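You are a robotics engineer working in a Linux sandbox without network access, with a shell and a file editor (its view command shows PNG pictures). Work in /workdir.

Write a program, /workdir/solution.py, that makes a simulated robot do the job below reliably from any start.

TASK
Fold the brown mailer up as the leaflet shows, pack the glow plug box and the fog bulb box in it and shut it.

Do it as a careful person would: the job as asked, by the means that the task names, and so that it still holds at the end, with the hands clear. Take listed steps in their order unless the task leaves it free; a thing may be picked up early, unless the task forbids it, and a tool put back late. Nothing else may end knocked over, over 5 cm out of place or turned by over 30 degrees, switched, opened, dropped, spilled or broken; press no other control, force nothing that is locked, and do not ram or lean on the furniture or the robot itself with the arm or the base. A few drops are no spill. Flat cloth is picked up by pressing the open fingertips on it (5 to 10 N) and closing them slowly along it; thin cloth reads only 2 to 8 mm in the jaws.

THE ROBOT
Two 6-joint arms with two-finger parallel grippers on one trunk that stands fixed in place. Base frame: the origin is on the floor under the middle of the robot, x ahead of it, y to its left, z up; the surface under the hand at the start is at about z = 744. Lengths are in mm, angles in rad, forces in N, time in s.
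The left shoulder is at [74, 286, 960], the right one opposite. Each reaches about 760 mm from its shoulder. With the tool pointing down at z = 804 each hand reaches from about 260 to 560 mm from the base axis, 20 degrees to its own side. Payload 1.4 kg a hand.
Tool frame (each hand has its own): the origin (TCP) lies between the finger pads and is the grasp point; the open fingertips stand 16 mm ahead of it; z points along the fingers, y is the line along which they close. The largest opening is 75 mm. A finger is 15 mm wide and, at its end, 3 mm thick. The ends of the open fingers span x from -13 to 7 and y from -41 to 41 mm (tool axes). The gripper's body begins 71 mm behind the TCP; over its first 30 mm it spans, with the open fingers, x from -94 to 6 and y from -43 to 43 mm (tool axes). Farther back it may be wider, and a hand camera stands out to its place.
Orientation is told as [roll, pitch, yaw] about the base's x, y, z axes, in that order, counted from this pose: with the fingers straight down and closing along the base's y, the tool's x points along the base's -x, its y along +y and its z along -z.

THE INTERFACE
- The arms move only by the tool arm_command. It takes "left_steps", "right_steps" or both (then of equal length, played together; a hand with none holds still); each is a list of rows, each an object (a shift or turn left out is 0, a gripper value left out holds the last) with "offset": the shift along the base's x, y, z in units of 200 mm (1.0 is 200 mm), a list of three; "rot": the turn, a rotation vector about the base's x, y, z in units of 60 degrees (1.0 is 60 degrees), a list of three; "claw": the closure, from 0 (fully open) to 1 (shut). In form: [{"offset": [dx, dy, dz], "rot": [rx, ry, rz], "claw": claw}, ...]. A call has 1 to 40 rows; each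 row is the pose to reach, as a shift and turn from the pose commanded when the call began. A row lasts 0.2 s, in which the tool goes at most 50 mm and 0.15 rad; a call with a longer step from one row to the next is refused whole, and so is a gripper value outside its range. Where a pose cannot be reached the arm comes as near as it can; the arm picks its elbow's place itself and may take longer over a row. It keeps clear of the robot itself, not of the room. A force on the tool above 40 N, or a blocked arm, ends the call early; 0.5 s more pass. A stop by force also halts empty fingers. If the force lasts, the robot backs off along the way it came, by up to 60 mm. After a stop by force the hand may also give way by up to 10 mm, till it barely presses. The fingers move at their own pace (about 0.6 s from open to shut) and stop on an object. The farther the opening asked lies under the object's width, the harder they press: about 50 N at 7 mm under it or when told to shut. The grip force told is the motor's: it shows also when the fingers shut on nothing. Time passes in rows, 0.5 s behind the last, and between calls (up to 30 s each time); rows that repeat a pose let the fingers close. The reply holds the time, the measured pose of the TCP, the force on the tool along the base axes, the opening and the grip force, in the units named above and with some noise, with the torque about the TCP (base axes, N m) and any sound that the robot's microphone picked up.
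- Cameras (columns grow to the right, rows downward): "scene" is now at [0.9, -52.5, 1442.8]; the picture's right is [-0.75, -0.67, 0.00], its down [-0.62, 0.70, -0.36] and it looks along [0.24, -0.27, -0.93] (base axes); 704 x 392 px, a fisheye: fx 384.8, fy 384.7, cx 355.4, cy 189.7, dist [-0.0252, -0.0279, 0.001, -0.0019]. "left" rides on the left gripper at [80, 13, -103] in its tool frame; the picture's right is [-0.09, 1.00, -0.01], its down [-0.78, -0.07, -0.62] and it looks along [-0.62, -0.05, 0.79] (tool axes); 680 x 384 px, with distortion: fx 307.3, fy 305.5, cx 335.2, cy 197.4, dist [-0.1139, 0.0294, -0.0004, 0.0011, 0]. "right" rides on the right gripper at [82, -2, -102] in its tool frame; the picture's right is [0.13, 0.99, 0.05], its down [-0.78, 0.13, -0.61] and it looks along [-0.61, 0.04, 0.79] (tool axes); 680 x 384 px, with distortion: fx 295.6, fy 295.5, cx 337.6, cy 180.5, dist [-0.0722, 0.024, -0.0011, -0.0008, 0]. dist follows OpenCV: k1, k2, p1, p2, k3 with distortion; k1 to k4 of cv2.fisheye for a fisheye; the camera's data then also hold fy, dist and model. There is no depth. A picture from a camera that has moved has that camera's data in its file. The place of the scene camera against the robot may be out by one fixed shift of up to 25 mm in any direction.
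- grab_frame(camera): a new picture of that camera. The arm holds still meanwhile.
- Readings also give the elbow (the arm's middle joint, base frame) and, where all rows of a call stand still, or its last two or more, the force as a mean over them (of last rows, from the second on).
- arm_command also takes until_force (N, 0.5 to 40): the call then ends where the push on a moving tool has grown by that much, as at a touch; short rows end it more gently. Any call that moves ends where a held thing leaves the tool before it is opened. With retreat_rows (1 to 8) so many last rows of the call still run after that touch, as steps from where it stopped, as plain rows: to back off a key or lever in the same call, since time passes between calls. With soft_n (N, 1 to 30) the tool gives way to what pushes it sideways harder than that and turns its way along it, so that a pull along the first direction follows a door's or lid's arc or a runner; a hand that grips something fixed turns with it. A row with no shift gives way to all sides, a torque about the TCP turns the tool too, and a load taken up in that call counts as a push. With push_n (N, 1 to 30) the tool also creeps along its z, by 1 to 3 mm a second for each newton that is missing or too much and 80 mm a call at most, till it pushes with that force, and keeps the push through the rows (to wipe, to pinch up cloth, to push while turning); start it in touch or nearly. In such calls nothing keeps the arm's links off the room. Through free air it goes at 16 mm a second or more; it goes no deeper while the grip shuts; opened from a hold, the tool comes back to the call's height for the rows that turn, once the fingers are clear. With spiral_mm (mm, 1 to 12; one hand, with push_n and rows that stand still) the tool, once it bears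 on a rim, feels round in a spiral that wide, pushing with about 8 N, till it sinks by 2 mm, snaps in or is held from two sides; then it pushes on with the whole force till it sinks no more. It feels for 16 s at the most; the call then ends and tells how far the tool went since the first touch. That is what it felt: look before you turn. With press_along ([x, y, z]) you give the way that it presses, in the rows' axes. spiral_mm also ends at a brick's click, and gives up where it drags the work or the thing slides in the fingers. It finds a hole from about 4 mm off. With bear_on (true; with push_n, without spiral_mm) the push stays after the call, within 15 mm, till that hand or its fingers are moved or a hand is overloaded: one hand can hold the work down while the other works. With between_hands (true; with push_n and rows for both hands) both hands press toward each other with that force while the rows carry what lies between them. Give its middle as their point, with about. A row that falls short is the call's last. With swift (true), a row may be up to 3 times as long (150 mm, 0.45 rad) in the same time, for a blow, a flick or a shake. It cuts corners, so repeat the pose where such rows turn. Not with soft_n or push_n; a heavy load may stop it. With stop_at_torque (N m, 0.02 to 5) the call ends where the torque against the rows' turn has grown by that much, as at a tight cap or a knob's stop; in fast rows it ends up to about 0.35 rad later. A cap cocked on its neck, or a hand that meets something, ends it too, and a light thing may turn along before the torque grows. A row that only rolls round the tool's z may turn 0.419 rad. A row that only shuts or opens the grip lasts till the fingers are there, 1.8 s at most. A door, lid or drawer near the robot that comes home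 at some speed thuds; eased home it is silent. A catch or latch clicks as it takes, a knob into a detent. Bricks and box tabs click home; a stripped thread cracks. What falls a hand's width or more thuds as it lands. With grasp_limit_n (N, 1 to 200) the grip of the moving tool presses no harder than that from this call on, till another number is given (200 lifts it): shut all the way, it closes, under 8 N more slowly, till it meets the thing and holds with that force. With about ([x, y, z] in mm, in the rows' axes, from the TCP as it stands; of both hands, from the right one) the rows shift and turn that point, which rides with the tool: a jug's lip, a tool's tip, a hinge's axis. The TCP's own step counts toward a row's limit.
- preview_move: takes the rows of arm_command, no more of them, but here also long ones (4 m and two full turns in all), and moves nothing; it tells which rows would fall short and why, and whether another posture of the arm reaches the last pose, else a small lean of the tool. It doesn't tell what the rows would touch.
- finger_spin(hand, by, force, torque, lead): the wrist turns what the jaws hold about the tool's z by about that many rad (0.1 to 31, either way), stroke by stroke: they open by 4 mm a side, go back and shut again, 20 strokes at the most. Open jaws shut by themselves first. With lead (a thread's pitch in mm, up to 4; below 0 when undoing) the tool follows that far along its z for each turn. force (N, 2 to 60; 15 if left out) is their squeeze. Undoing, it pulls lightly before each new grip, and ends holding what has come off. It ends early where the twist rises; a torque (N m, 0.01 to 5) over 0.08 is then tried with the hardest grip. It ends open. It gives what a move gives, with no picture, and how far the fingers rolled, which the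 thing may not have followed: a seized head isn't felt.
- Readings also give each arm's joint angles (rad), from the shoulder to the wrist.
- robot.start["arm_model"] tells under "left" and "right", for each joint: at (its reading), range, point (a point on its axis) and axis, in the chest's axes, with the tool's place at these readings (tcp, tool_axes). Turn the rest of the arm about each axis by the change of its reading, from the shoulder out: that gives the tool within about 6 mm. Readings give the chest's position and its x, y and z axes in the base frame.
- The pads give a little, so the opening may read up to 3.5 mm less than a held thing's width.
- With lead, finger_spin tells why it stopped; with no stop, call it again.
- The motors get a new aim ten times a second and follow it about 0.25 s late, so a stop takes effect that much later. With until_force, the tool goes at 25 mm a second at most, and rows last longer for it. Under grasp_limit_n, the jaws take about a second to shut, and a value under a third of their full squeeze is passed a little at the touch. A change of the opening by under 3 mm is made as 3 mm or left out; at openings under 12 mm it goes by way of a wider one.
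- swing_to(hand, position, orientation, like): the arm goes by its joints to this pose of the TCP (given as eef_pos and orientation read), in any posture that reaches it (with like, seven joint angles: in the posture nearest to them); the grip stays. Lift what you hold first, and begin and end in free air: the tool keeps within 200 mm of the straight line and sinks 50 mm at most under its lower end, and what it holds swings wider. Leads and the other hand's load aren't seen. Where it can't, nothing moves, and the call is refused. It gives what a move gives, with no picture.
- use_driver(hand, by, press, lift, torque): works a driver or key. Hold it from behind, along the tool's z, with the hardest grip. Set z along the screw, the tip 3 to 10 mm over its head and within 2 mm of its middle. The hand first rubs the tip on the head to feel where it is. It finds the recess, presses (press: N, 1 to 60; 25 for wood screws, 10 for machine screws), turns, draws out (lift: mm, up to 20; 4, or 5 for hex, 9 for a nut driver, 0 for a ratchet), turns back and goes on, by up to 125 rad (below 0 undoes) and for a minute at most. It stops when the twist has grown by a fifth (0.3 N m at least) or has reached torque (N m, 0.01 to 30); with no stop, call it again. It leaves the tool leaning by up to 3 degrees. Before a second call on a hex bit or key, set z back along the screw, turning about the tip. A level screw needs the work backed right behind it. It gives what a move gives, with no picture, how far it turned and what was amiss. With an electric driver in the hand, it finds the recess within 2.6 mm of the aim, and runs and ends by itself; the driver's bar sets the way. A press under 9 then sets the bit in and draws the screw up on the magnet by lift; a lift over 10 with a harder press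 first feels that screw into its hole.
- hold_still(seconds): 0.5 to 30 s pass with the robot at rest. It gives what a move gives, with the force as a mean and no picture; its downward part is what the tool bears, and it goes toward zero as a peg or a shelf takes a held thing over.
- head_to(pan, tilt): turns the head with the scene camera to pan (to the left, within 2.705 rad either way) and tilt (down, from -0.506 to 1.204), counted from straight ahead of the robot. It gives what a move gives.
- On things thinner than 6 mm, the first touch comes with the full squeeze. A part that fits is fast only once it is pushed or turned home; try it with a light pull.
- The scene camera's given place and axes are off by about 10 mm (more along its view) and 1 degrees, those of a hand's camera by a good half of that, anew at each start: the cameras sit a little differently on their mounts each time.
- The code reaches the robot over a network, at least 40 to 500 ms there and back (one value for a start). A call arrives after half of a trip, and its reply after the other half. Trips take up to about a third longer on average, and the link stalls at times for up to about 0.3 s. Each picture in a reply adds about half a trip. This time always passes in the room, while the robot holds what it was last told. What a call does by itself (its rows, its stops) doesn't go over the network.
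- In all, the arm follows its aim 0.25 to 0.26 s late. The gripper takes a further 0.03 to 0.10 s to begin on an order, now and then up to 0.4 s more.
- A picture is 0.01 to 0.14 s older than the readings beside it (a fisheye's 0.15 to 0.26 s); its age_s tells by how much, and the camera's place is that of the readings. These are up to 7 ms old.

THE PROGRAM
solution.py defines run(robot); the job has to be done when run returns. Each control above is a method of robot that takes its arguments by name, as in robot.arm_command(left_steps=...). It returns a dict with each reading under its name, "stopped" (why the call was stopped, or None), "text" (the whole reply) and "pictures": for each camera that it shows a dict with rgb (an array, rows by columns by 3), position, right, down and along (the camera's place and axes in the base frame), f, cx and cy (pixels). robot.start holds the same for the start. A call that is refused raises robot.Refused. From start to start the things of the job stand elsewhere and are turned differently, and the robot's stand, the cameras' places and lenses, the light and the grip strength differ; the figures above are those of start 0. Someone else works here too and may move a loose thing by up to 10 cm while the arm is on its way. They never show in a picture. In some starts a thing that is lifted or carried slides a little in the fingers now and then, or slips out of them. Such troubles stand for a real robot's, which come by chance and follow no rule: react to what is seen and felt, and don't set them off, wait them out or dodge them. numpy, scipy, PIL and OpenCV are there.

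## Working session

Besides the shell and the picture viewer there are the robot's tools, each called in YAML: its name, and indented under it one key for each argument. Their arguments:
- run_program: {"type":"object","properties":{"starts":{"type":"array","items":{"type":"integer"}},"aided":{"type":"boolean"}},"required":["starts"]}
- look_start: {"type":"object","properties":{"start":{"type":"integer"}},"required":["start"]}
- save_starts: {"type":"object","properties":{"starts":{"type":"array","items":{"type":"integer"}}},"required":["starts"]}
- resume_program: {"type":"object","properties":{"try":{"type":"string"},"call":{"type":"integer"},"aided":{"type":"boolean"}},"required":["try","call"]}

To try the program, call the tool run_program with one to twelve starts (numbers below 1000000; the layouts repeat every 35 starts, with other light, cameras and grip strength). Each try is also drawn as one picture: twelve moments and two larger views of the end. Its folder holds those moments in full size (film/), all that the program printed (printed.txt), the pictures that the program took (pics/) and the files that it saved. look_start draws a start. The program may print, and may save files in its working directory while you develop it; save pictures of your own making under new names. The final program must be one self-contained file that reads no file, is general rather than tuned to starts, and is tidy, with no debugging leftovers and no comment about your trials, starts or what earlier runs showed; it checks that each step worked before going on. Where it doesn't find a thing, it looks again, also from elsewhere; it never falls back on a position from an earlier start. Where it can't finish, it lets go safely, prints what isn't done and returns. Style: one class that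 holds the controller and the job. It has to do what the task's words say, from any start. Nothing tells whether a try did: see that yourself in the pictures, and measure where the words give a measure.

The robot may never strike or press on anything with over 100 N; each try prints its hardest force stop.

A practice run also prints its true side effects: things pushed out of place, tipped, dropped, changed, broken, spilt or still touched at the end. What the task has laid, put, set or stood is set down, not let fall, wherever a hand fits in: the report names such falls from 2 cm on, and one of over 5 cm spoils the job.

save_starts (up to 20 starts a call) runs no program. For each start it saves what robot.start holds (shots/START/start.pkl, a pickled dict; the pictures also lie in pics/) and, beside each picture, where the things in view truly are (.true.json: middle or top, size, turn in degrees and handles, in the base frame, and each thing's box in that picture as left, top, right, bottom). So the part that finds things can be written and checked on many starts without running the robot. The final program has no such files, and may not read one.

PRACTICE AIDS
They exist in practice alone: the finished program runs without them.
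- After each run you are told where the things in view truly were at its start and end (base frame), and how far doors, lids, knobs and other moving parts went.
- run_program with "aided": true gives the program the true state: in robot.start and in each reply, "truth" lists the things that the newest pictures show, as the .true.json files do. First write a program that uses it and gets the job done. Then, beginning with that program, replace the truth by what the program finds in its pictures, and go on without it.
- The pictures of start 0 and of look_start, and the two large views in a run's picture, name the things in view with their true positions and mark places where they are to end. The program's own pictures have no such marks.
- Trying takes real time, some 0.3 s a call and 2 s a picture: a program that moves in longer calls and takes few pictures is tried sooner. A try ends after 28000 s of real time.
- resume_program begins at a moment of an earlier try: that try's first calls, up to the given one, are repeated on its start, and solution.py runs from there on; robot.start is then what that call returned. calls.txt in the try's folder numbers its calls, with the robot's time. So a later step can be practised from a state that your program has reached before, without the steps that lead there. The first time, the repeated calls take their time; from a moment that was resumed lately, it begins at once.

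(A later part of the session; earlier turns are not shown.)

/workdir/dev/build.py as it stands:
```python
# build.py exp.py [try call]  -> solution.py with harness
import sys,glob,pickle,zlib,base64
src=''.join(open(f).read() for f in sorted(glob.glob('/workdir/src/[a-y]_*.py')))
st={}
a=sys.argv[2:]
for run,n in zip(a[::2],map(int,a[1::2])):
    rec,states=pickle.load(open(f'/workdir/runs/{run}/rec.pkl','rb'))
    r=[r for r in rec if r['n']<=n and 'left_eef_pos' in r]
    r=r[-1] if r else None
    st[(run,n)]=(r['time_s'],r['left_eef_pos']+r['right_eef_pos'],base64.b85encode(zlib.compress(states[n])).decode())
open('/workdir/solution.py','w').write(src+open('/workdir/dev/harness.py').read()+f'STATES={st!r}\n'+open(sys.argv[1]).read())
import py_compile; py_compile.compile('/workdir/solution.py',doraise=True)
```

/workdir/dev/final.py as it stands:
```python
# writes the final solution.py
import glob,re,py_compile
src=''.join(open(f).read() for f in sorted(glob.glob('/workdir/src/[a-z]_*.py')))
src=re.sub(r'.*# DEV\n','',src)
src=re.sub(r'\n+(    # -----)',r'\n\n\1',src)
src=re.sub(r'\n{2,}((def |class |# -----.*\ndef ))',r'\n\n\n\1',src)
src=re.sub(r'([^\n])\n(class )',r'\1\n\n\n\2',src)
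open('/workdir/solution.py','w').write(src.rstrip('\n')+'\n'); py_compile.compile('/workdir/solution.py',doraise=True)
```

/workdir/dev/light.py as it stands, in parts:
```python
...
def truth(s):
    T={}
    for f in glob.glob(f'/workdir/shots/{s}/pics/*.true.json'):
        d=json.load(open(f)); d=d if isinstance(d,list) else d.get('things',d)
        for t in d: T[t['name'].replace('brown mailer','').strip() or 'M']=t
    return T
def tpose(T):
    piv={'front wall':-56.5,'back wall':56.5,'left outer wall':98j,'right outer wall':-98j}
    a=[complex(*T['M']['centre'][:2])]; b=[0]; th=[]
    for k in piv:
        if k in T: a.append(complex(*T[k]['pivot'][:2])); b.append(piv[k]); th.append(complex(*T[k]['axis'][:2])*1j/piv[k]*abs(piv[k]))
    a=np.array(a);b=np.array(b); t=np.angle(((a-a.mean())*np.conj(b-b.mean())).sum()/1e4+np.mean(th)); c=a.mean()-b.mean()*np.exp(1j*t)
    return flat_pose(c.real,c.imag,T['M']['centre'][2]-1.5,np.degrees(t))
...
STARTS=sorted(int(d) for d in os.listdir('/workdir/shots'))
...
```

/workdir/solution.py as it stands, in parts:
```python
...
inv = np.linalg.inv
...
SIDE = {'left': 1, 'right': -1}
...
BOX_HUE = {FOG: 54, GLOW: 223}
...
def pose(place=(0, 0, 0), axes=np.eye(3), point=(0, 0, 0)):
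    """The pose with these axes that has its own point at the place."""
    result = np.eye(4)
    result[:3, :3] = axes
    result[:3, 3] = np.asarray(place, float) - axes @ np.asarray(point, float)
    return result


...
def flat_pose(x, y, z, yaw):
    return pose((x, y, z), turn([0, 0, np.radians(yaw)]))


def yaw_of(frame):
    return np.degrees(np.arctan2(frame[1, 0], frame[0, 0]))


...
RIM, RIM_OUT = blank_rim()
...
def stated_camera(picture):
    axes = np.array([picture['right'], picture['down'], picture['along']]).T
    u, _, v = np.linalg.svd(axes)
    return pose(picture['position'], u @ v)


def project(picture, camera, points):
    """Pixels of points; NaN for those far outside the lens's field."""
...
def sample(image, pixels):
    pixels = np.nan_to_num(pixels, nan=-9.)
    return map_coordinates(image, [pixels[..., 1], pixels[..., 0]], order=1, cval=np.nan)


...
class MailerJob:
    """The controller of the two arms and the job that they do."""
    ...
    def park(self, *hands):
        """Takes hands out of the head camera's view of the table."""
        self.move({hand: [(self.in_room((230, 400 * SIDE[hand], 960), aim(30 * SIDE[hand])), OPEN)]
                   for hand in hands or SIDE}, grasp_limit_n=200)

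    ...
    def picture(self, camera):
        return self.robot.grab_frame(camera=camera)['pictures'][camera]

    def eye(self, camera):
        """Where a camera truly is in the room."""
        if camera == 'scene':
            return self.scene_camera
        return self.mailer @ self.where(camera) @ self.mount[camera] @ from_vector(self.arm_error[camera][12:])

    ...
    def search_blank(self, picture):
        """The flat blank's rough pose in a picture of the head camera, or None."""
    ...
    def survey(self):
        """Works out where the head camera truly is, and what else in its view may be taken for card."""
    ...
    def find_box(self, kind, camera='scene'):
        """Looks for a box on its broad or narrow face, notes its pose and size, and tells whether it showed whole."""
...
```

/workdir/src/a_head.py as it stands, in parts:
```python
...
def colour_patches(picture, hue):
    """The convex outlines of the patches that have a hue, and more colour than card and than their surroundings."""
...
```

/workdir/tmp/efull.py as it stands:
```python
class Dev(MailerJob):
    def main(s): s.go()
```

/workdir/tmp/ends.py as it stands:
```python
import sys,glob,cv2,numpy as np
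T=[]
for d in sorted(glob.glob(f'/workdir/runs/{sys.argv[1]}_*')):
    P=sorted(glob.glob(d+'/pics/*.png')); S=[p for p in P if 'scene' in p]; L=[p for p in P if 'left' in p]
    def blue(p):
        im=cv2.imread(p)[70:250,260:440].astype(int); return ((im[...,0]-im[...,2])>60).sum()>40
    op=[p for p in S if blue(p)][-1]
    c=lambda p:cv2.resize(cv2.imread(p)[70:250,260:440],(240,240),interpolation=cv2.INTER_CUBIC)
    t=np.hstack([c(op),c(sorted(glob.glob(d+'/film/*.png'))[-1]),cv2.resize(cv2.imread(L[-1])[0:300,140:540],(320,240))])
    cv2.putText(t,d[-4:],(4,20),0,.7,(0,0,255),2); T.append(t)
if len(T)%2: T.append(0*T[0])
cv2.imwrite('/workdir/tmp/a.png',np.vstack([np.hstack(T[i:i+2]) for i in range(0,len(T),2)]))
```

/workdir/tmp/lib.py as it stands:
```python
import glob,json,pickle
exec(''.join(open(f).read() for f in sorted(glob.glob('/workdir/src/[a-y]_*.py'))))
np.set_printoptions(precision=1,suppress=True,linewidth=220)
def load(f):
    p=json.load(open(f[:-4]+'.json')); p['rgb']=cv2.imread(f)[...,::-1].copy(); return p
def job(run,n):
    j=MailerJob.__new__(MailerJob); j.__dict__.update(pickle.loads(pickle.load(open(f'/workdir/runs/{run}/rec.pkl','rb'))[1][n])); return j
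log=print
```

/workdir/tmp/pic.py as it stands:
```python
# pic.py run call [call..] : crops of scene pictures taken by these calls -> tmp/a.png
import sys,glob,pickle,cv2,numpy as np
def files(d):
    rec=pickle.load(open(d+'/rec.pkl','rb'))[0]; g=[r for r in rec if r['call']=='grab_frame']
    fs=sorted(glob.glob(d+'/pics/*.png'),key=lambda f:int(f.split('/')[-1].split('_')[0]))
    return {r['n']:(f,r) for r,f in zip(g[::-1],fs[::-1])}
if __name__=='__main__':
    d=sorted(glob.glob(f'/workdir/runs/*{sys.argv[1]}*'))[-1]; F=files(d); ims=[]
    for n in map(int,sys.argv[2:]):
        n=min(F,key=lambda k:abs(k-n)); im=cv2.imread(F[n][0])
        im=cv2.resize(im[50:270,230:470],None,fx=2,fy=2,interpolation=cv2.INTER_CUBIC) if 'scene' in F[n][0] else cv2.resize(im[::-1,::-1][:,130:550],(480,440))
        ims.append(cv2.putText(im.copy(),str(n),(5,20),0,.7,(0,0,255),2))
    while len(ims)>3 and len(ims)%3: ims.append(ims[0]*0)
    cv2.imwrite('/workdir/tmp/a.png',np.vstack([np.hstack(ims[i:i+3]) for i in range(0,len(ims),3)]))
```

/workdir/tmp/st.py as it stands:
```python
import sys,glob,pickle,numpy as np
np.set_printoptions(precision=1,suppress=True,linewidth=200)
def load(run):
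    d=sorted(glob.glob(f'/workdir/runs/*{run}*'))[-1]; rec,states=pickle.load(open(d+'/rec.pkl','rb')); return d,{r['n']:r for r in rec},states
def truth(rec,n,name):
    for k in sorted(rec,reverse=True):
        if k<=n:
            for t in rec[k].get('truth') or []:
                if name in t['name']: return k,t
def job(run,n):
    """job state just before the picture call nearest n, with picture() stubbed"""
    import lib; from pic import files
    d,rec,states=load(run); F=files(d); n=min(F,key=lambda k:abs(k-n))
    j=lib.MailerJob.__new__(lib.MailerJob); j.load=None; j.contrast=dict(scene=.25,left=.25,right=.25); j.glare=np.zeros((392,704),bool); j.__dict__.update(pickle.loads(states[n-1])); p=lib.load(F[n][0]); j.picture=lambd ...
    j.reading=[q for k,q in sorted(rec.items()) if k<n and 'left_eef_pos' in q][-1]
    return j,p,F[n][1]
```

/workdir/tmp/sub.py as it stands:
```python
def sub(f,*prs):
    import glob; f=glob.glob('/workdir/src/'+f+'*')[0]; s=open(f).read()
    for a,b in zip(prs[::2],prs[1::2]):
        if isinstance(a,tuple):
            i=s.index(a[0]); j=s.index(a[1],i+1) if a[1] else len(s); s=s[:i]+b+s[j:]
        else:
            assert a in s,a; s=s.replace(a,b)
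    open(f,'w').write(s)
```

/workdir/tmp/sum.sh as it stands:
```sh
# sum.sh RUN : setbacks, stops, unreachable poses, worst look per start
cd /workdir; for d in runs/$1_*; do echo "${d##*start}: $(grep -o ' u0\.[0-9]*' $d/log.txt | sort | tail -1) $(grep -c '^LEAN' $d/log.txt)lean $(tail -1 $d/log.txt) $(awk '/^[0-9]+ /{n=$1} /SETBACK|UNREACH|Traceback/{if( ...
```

View /workdir/tmp/b.png

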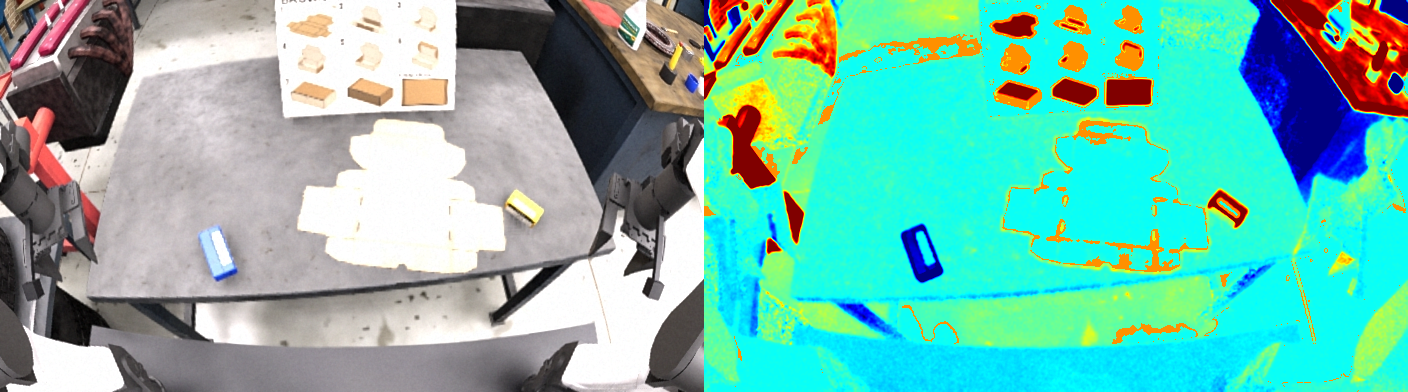

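```bash
cd /workdir && cp -r src tmp/src_103 && cd tmp && cat > ed.py <<'E'
from sub import sub
sub('a_h', '''def register_on_blank(''', '''def tinted(picture):
    """The picture with its pure white turned to the colour of overexposed card."""
    return {**picture, 'rgb': np.minimum(picture['rgb'], np.uint8([255, 255, WHITE - 4]))}


def white_share(picture, camera):
    """How much of the flat blank looks pure white to a camera (in the mailer's frame)."""
    blue = cv2.GaussianBlur(np.float32(picture['rgb'][..., 2]), (0, 0), .8)
    return np.mean(sample(blue, project(picture, camera, RIM - 25 * RIM_OUT)) > WHITE)


def register_on_blank(''',
"(red > 248) & (blue < 248), np.maximum(warmth, np.percentile(warmth, 35) + .22), warmth)",
"(red > WHITE) & (blue < WHITE), np.maximum(warmth, np.percentile(warmth, 35) + .22), warmth)",
"# The left half of each panel", "WHITE = 248                               # a colour brighter than this is overexposed\n# The left half of each panel")
sub('b_', """        self.clicks = 0
""", """        self.dazzled = set()                  # the cameras to which card looks pure white
        self.clicks = 0
""")
sub('c_', """        return self.robot.grab_frame(camera=camera)['pictures'][camera]
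""", '''        picture = self.robot.grab_frame(camera=camera)['pictures'][camera]
        return tinted(picture) if camera in self.dazzled else picture

    def adapt(self, camera, pictures):
        """Notes whether a camera's pictures of the flat blank are bleached, and gives them back fit for use."""
        if np.median([white_share(picture, inv(self.mailer) @ stated_camera(picture)) for picture in pictures]) < .04:
            return pictures
        self.dazzled.add(camera)
        return [tinted(picture) for picture in pictures]
''',
"""            found = self.search_blank(picture)
            if found is not None:
                self.mailer = found
                return
""", """            for found in map(self.search_blank, (picture, tinted(picture))):
                if found is not None:
                    self.mailer = found
                    return
""",
"""        self.park()
        for pan, tilt""", """        self.park()
        self.dazzled.clear()
        for pan, tilt""",
"""        for hand, pictures in shots.items():
""", """        for hand in SIDE:
            pictures = self.adapt(hand, shots[hand])
""",
"""        picture = self.picture('scene')
        camera, agreeing""", """        picture = self.adapt('scene', [self.picture('scene')])[0]
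        camera, agreeing""")
E
python3 ed.py && cd .. && python3 dev/final.py && awk 'length>120' solution.py && cat > tmp/white.py <<'E'
import sys; sys.path[:0]=['/workdir/dev','/workdir/tmp']
from light import *
R=[]
for s in STARTS:
    try: M=tpose(truth(s))
    except Exception: continue
    if not np.isfinite(M).all(): continue
    st=pickle.load(open(f'/workdir/shots/{s}/start.pkl','rb'))
    for c,p in st['pictures'].items(): R.append((round(white_share(p,inv(M)@stated_camera(p)),3),s,c))
print(len(R),[(float(a),b,c) for a,b,c in sorted(R)[::-1][:12]])
j=MailerJob.__new__(MailerJob); j.mailer=pose((400,0,742)); j.dazzled=set(); j.contrast={}
p=load('/workdir/runs/103_start1018/pics/003_scene.png'); j.scene_camera=stated_camera(p)
f=j.search_blank(tinted(p)); print(j.search_blank(p),f[:3,3],yaw_of(f))
j.mailer=flat_pose(441,-128,740.5,-8); j.park=lambda *a:None; j.picture=lambda c:tinted(p) if c in j.dazzled else p
print(j.survey(),j.dazzled,j.contrast,j.edge,j.leaflet[[0,-1]])
j.locked={}; j.boxes={}
for k in BOX_HUE: print(k,j.find_box(k),j.boxes.get(k,[np.eye(4)])[0][:3,3])
E
python3 tmp/white.py 2>&1 | tail -8 | cut -c1-500
```

```text
numpy/_core/_methods.py:144: RuntimeWarning: invalid value encountered in scalar divide
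  ret = ret.dtype.type(ret / rcount)
372 [(0.043, 132, 'left'), (0.003, 167, 'left'), (0.0, 199, 'scene'), (0.0, 199, 'right'), (0.0, 199, 'left'), (0.0, 197, 'scene'), (0.0, 197, 'right'), (0.0, 197, 'left'), (0.0, 196, 'scene'), (0.0, 196, 'right'), (0.0, 196, 'left'), (0.0, 195, 'scene')]
None [ 425. -120.  742.] -5.999999999999998
True {'scene'} {'scene': np.float32(0.21806361)} (np.float64(-0.08000000000000002), np.int64(297)) [[ 742.8 -297. ]
 [ 718.8  103. ]]
fog bulb box True [ 452.8 -390.2  740.5]
glow plug box False [0. 0. 0.]
```

```bash
cd /workdir && cat > tmp/blue.py <<'E'
import sys; sys.path[:0]=['/workdir/dev','/workdir/tmp']
from light import *
p=load('/workdir/runs/103_start1018/pics/003_scene.png')
rgb=p['rgb'].astype(np.float32)+6; grey=np.ptp(rgb,axis=2)<.2*rgb.max(2); cast=np.median((rgb/rgb.mean(2,keepdims=True))[grey],0)
rgb=np.minimum(rgb/cast,rgb.max()/cast.max()); H=cv2.cvtColor(cv2.GaussianBlur(rgb,(0,0),.6),cv2.COLOR_RGB2HSV)[222:284,194:242].reshape(-1,3)
H=H[H[:,1]>.25]; np.set_printoptions(precision=2); print(np.percentile(H,(10,50,90),axis=0)); print([q.mean(0) for q in colour_patches(p,223)])
E
python3 tmp/blue.py; head -c 700 dev/boxes.py; echo; head -c 500 dev/cand.py
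```

```text
[[199.8    0.26 180.48]
 [217.54   0.3  242.52]
 [228.94   0.74 256.37]]
[array([32.21, 15.64]), array([692.2 ,  82.87]), array([226.2 , 274.39]), array([691.8 ,  82.57]), array([224.74, 274.72])]
# box finding on the start pictures of shots/
import sys,os; os.environ['OMP_NUM_THREADS']=os.environ['OPENBLAS_NUM_THREADS']='1'; sys.path[:0]=['/workdir/dev']
from light import *
cv2.setNumThreads(1)
def one(a):
    s,c=a; T=truth(s); p=load(f'/workdir/shots/{s}/pics/000_{c}.png'); o=[]
    j=MailerJob.__new__(MailerJob); j.locked={}; j.picture=lambda c:p; j.eye=lambda c:stated_camera(p); j.mirages=[]
    z=[T[k]['foot_top_z'][0] for k in('M',FOG,GLOW) if k in T]
    if not z: return o
    j.mailer=pose((400,0,z[0]))
    for k in BOX_HUE:
        j.boxes={}; found=j.find_box(k,c); t=T.get(k)
        if found and (t is None or norm(j.boxes[k][0][:2,3]-t['centre'][:2])>60): o.append(('FALSE'
# all accepted box candidates in head pictures (working view of runs + start views) -> features of true and false ones
import sys,os; os.environ['OMP_NUM_THREADS']=os.environ['OPENBLAS_NUM_THREADS']='1'; sys.path[:0]=['/workdir/tmp']
from lib import *
from pic import files
import st
cv2.setNumThreads(1)
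def cases():
    out=[]
    for d in sorted(glob.glob('/workdir/runs/*_start*')):
        if d.split('/')[-1][:3] not in sys.argv[1:] or not os.path.exists(d+'/rec.pkl'): continue
        _,rec,s
```

```bash
cd /workdir && python3 dev/build.py tmp/efull.py
```

```text
(no output)
```

run_program:
  starts: [1018,132]
  aided: true

```text
start 1018: the program ran to its end; ended at 910 s after 386 calls; force stops 0; side effects: none; picture: runs/104_start1018/film.png
truly, at the start (base frame, mm): brown mailer middle [441.0, -128.0, 742.0], turned -98.0 degrees; glow plug box middle [361.0, 242.0, 752.0], turned 27.0 degrees; brown mailer inside top [445.0, -128.0, 743.0], turned -98.0 degrees; fog bulb box middle [452.0, -389.0, 755.0], turned -133.0 degrees; brown mailer left front ear middle [376.0, 2.0, 742.0], turned to -0.0 degrees (shut 90.0, open 0.0); brown mailer front wall middle [359.0, -117.0, 742.0], turned to 0.0 degrees (shut 90.0, open 0.0); brown mailer left outer wall middle [458.0, -4.0, 742.0], turned to -0.0 degrees (shut 90.0, open 0.0); brown mailer left wall top middle [462.0, 26.0, 742.0], turned to 0.0 degrees (shut 90.0, open 0.0); brown mailer left inner wall middle [466.0, 55.0, 742.0], turned to 0.0 degrees (shut 90.0, open 0.0); brown mailer left back ear middle [538.0, -20.0, 742.0], turned to 0.0 degrees (shut 90.0, open 0.0); brown mailer right front ear middle [344.0, -235.0, 742.0], turned to -0.0 degrees (shut 90.0, open 0.0); brown mailer back wall middle [524.0, -139.0, 742.0], turned to -0.0 degrees (shut 90.0, open 0.0); brown mailer right outer wall middle [424.0, -252.0, 742.0], turned to -0.0 degrees (shut 90.0, open 0.0); brown mailer right inner wall middle [416.0, -310.0, 742.0], turned to 0.0 degrees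 (shut 90.0, open 0.0); brown mailer right wall top middle [420.0, -281.0, 742.0], turned to 0.0 degrees (shut 90.0, open 0.0); brown mailer left lid wing middle [620.0, -45.0, 742.0], turned to 0.0 degrees (shut 90.0, open 0.0)
truly, at the end (base frame, mm): brown mailer middle [416.0, -6.0, 742.0], turned -92.0 degrees; brown mailer right wall top middle [413.0, -102.0, 795.0], turned to 95.0 degrees (shut 90.0, open 0.0); brown mailer left wall top middle [418.0, 89.0, 795.0], turned to 88.3 degrees (shut 90.0, open 0.0); brown mailer right outer wall middle [413.0, -105.0, 769.0], turned to 89.5 degrees (shut 90.0, open 0.0); brown mailer left outer wall middle [418.0, 92.0, 769.0], turned to 89.5 degrees (shut 90.0, open 0.0); brown mailer right inner wall middle [413.0, -98.0, 768.0], turned to 85.5 degrees (shut 90.0, open 0.0); brown mailer right lid wing middle [413.0, -94.0, 773.0], turned to 87.5 degrees (shut 90.0, open 0.0); brown mailer left lid wing middle [418.0, 81.0, 773.0], turned to 88.8 degrees (shut 90.0, open 0.0)
truly, parts that move: brown mailer left front ear turns from 90 (shut) to 0 (open) degrees: -0 at the start, -0 to 172 on the way, 89.5 at the end; brown mailer front wall turns from 90 (shut) to 0 (open) degrees: 0 at the start, 0 to 91.9 on the way, 89 at the end; brown mailer left outer wall turns from 90 (shut) to 0 (open) degrees: -0 at the start, -0 to 90.5 on the way, 89.5 at the end; brown mailer left wall top turns from 90 (shut) to 0 (open) degrees: 0 at the start, -0.2 to 98.4 on the way, 88.3 at the end; brown mailer left inner wall turns from 90 (shut) to 0 (open) degrees: 0 at the start, 0 to 109.9 on the way, 91 at the end; brown mailer left back ear turns from 90 (shut) to 0 (open) degrees: 0 at the start, -2.6 to 172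 on the way, 89.5 at the end; brown mailer right front ear turns from 90 (shut) to 0 (open) degrees: -0 at the start, -0 to 172 on the way, 89.5 at the end; brown mailer back wall turns from 90 (shut) to 0 (open) degrees: -0 at the start, -0.4 to 92.4 on the way, 91.4 at the end

start 132: the program ran to its end; ended at 896 s after 383 calls; force stops 0; side effects: none; picture: runs/104_start132/film.png
truly, at the start (base frame, mm): brown mailer middle [409.0, -192.0, 739.0], turned -101.0 degrees; glow plug box middle [550.0, 66.0, 750.0], turned -171.0 degrees; brown mailer inside top [413.0, -192.0, 740.0], turned -101.0 degrees; fog bulb box middle [222.0, -417.0, 751.0], turned 56.0 degrees; brown mailer right inner wall middle [373.0, -372.0, 739.0], turned to 0.0 degrees (shut 90.0, open 0.0); brown mailer right wall top middle [378.0, -344.0, 739.0], turned to 0.0 degrees (shut 90.0, open 0.0); brown mailer right front ear middle [305.0, -293.0, 739.0], turned to -0.0 degrees (shut 90.0, open 0.0); brown mailer right outer wall middle [384.0, -314.0, 739.0], turned to -0.0 degrees (shut 90.0, open 0.0); brown mailer right back ear middle [465.0, -325.0, 739.0], turned to 0.0 degrees (shut 90.0, open 0.0); brown mailer front wall middle [327.0, -176.0, 739.0], turned to 0.0 degrees (shut 90.0, open 0.0); brown mailer back wall middle [490.0, -208.0, 739.0], turned to -0.0 degrees (shut 90.0, open 0.0); brown mailer right lid wing middle [550.0, -328.0, 739.0], turned to 0.0 degrees (shut 90.0, open 0.0); brown mailer lid middle [570.0, -224.0, 739.0], turned to -0.0 degrees (shut 90.0, open 0.0); brown mailer left front ear middle [352.0, -58.0, 739.0], turned to -0.0 degrees (shut 90.0, open 0.0); brown mailer left outer wall middle [433.0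, -69.0, 739.0], turned to -0.0 degrees (shut 90.0, open 0.0); brown mailer left back ear middle [512.0, -90.0, 739.0], turned to 0.0 degrees (shut 90.0, open 0.0)
truly, at the end (base frame, mm): brown mailer middle [430.0, -1.0, 739.0], turned -87.0 degrees; brown mailer right front ear middle [403.0, -98.0, 764.0], turned to 89.5 degrees (shut 90.0, open 0.0); brown mailer right wall top middle [435.0, -96.0, 792.0], turned to 90.7 degrees (shut 90.0, open 0.0); brown mailer left wall top middle [425.0, 94.0, 792.0], turned to 90.7 degrees (shut 90.0, open 0.0); brown mailer right outer wall middle [435.0, -100.0, 766.0], turned to 89.5 degrees (shut 90.0, open 0.0); brown mailer left outer wall middle [425.0, 97.0, 766.0], turned to 89.5 degrees (shut 90.0, open 0.0); brown mailer right inner wall middle [435.0, -93.0, 766.0], turned to 88.6 degrees (shut 90.0, open 0.0); brown mailer left lid wing middle [425.0, 86.0, 770.0], turned to 88.8 degrees (shut 90.0, open 0.0); brown mailer right lid wing middle [434.0, -87.0, 770.0], turned to 94.9 degrees (shut 90.0, open 0.0)
truly, parts that move: brown mailer right inner wall turns from 90 (shut) to 0 (open) degrees: 0 at the start, 0 to 107.4 on the way, 88.6 at the end; brown mailer right wall top turns from 90 (shut) to 0 (open) degrees: 0 at the start, -0.2 to 98.9 on the way, 90.7 at the end; brown mailer right front ear turns from 90 (shut) to 0 (open) degrees: -0 at the start, -0 to 172 on the way, 89.5 at the end; brown mailer right outer wall turns from 90 (shut) to 0 (open) degrees: -0 at the start, -0.1 to 90.5 on the way, 89.5 at the end; brown mailer right back ear turns from 90 (shut) to 0 (open) degrees: 0 at the start, -3.2 to 172 on the way, 89.5 at the end; brown mailer front wall turns from 90 (shut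) to 0 (open) degrees: 0 at the start, 0 to 92.2 on the way, 89 at the end; brown mailer back wall turns from 90 (shut) to 0 (open) degrees: -0 at the start, -0.5 to 91.4 on the way, 91.4 at the end; brown mailer right lid wing turns from 90 (shut) to 0 (open) degrees: 0 at the start, -0.6 to 172 on the way, 94.9 at the end
```

```bash
cd /workdir && bash tmp/sum.sh 104; python3 dev/final.py; python3 tmp/ends.py 103; cp tmp/a.png tmp/c.png; python3 tmp/ends.py 104; python3 -c "
import cv2,numpy as np
cv2.imwrite('tmp/a.png',cv2.resize(np.vstack([cv2.imread('tmp/c.png'),cv2.imread('tmp/a.png')]),None,fx=.62,fy=.62,interpolation=cv2.INTER_AREA))"; grep -c "DEV\|truth" solution.py
```

```text
1018:  u0.02 0lean t= 909.7 
132:  u0.04 0lean t= 895.9 
0
```

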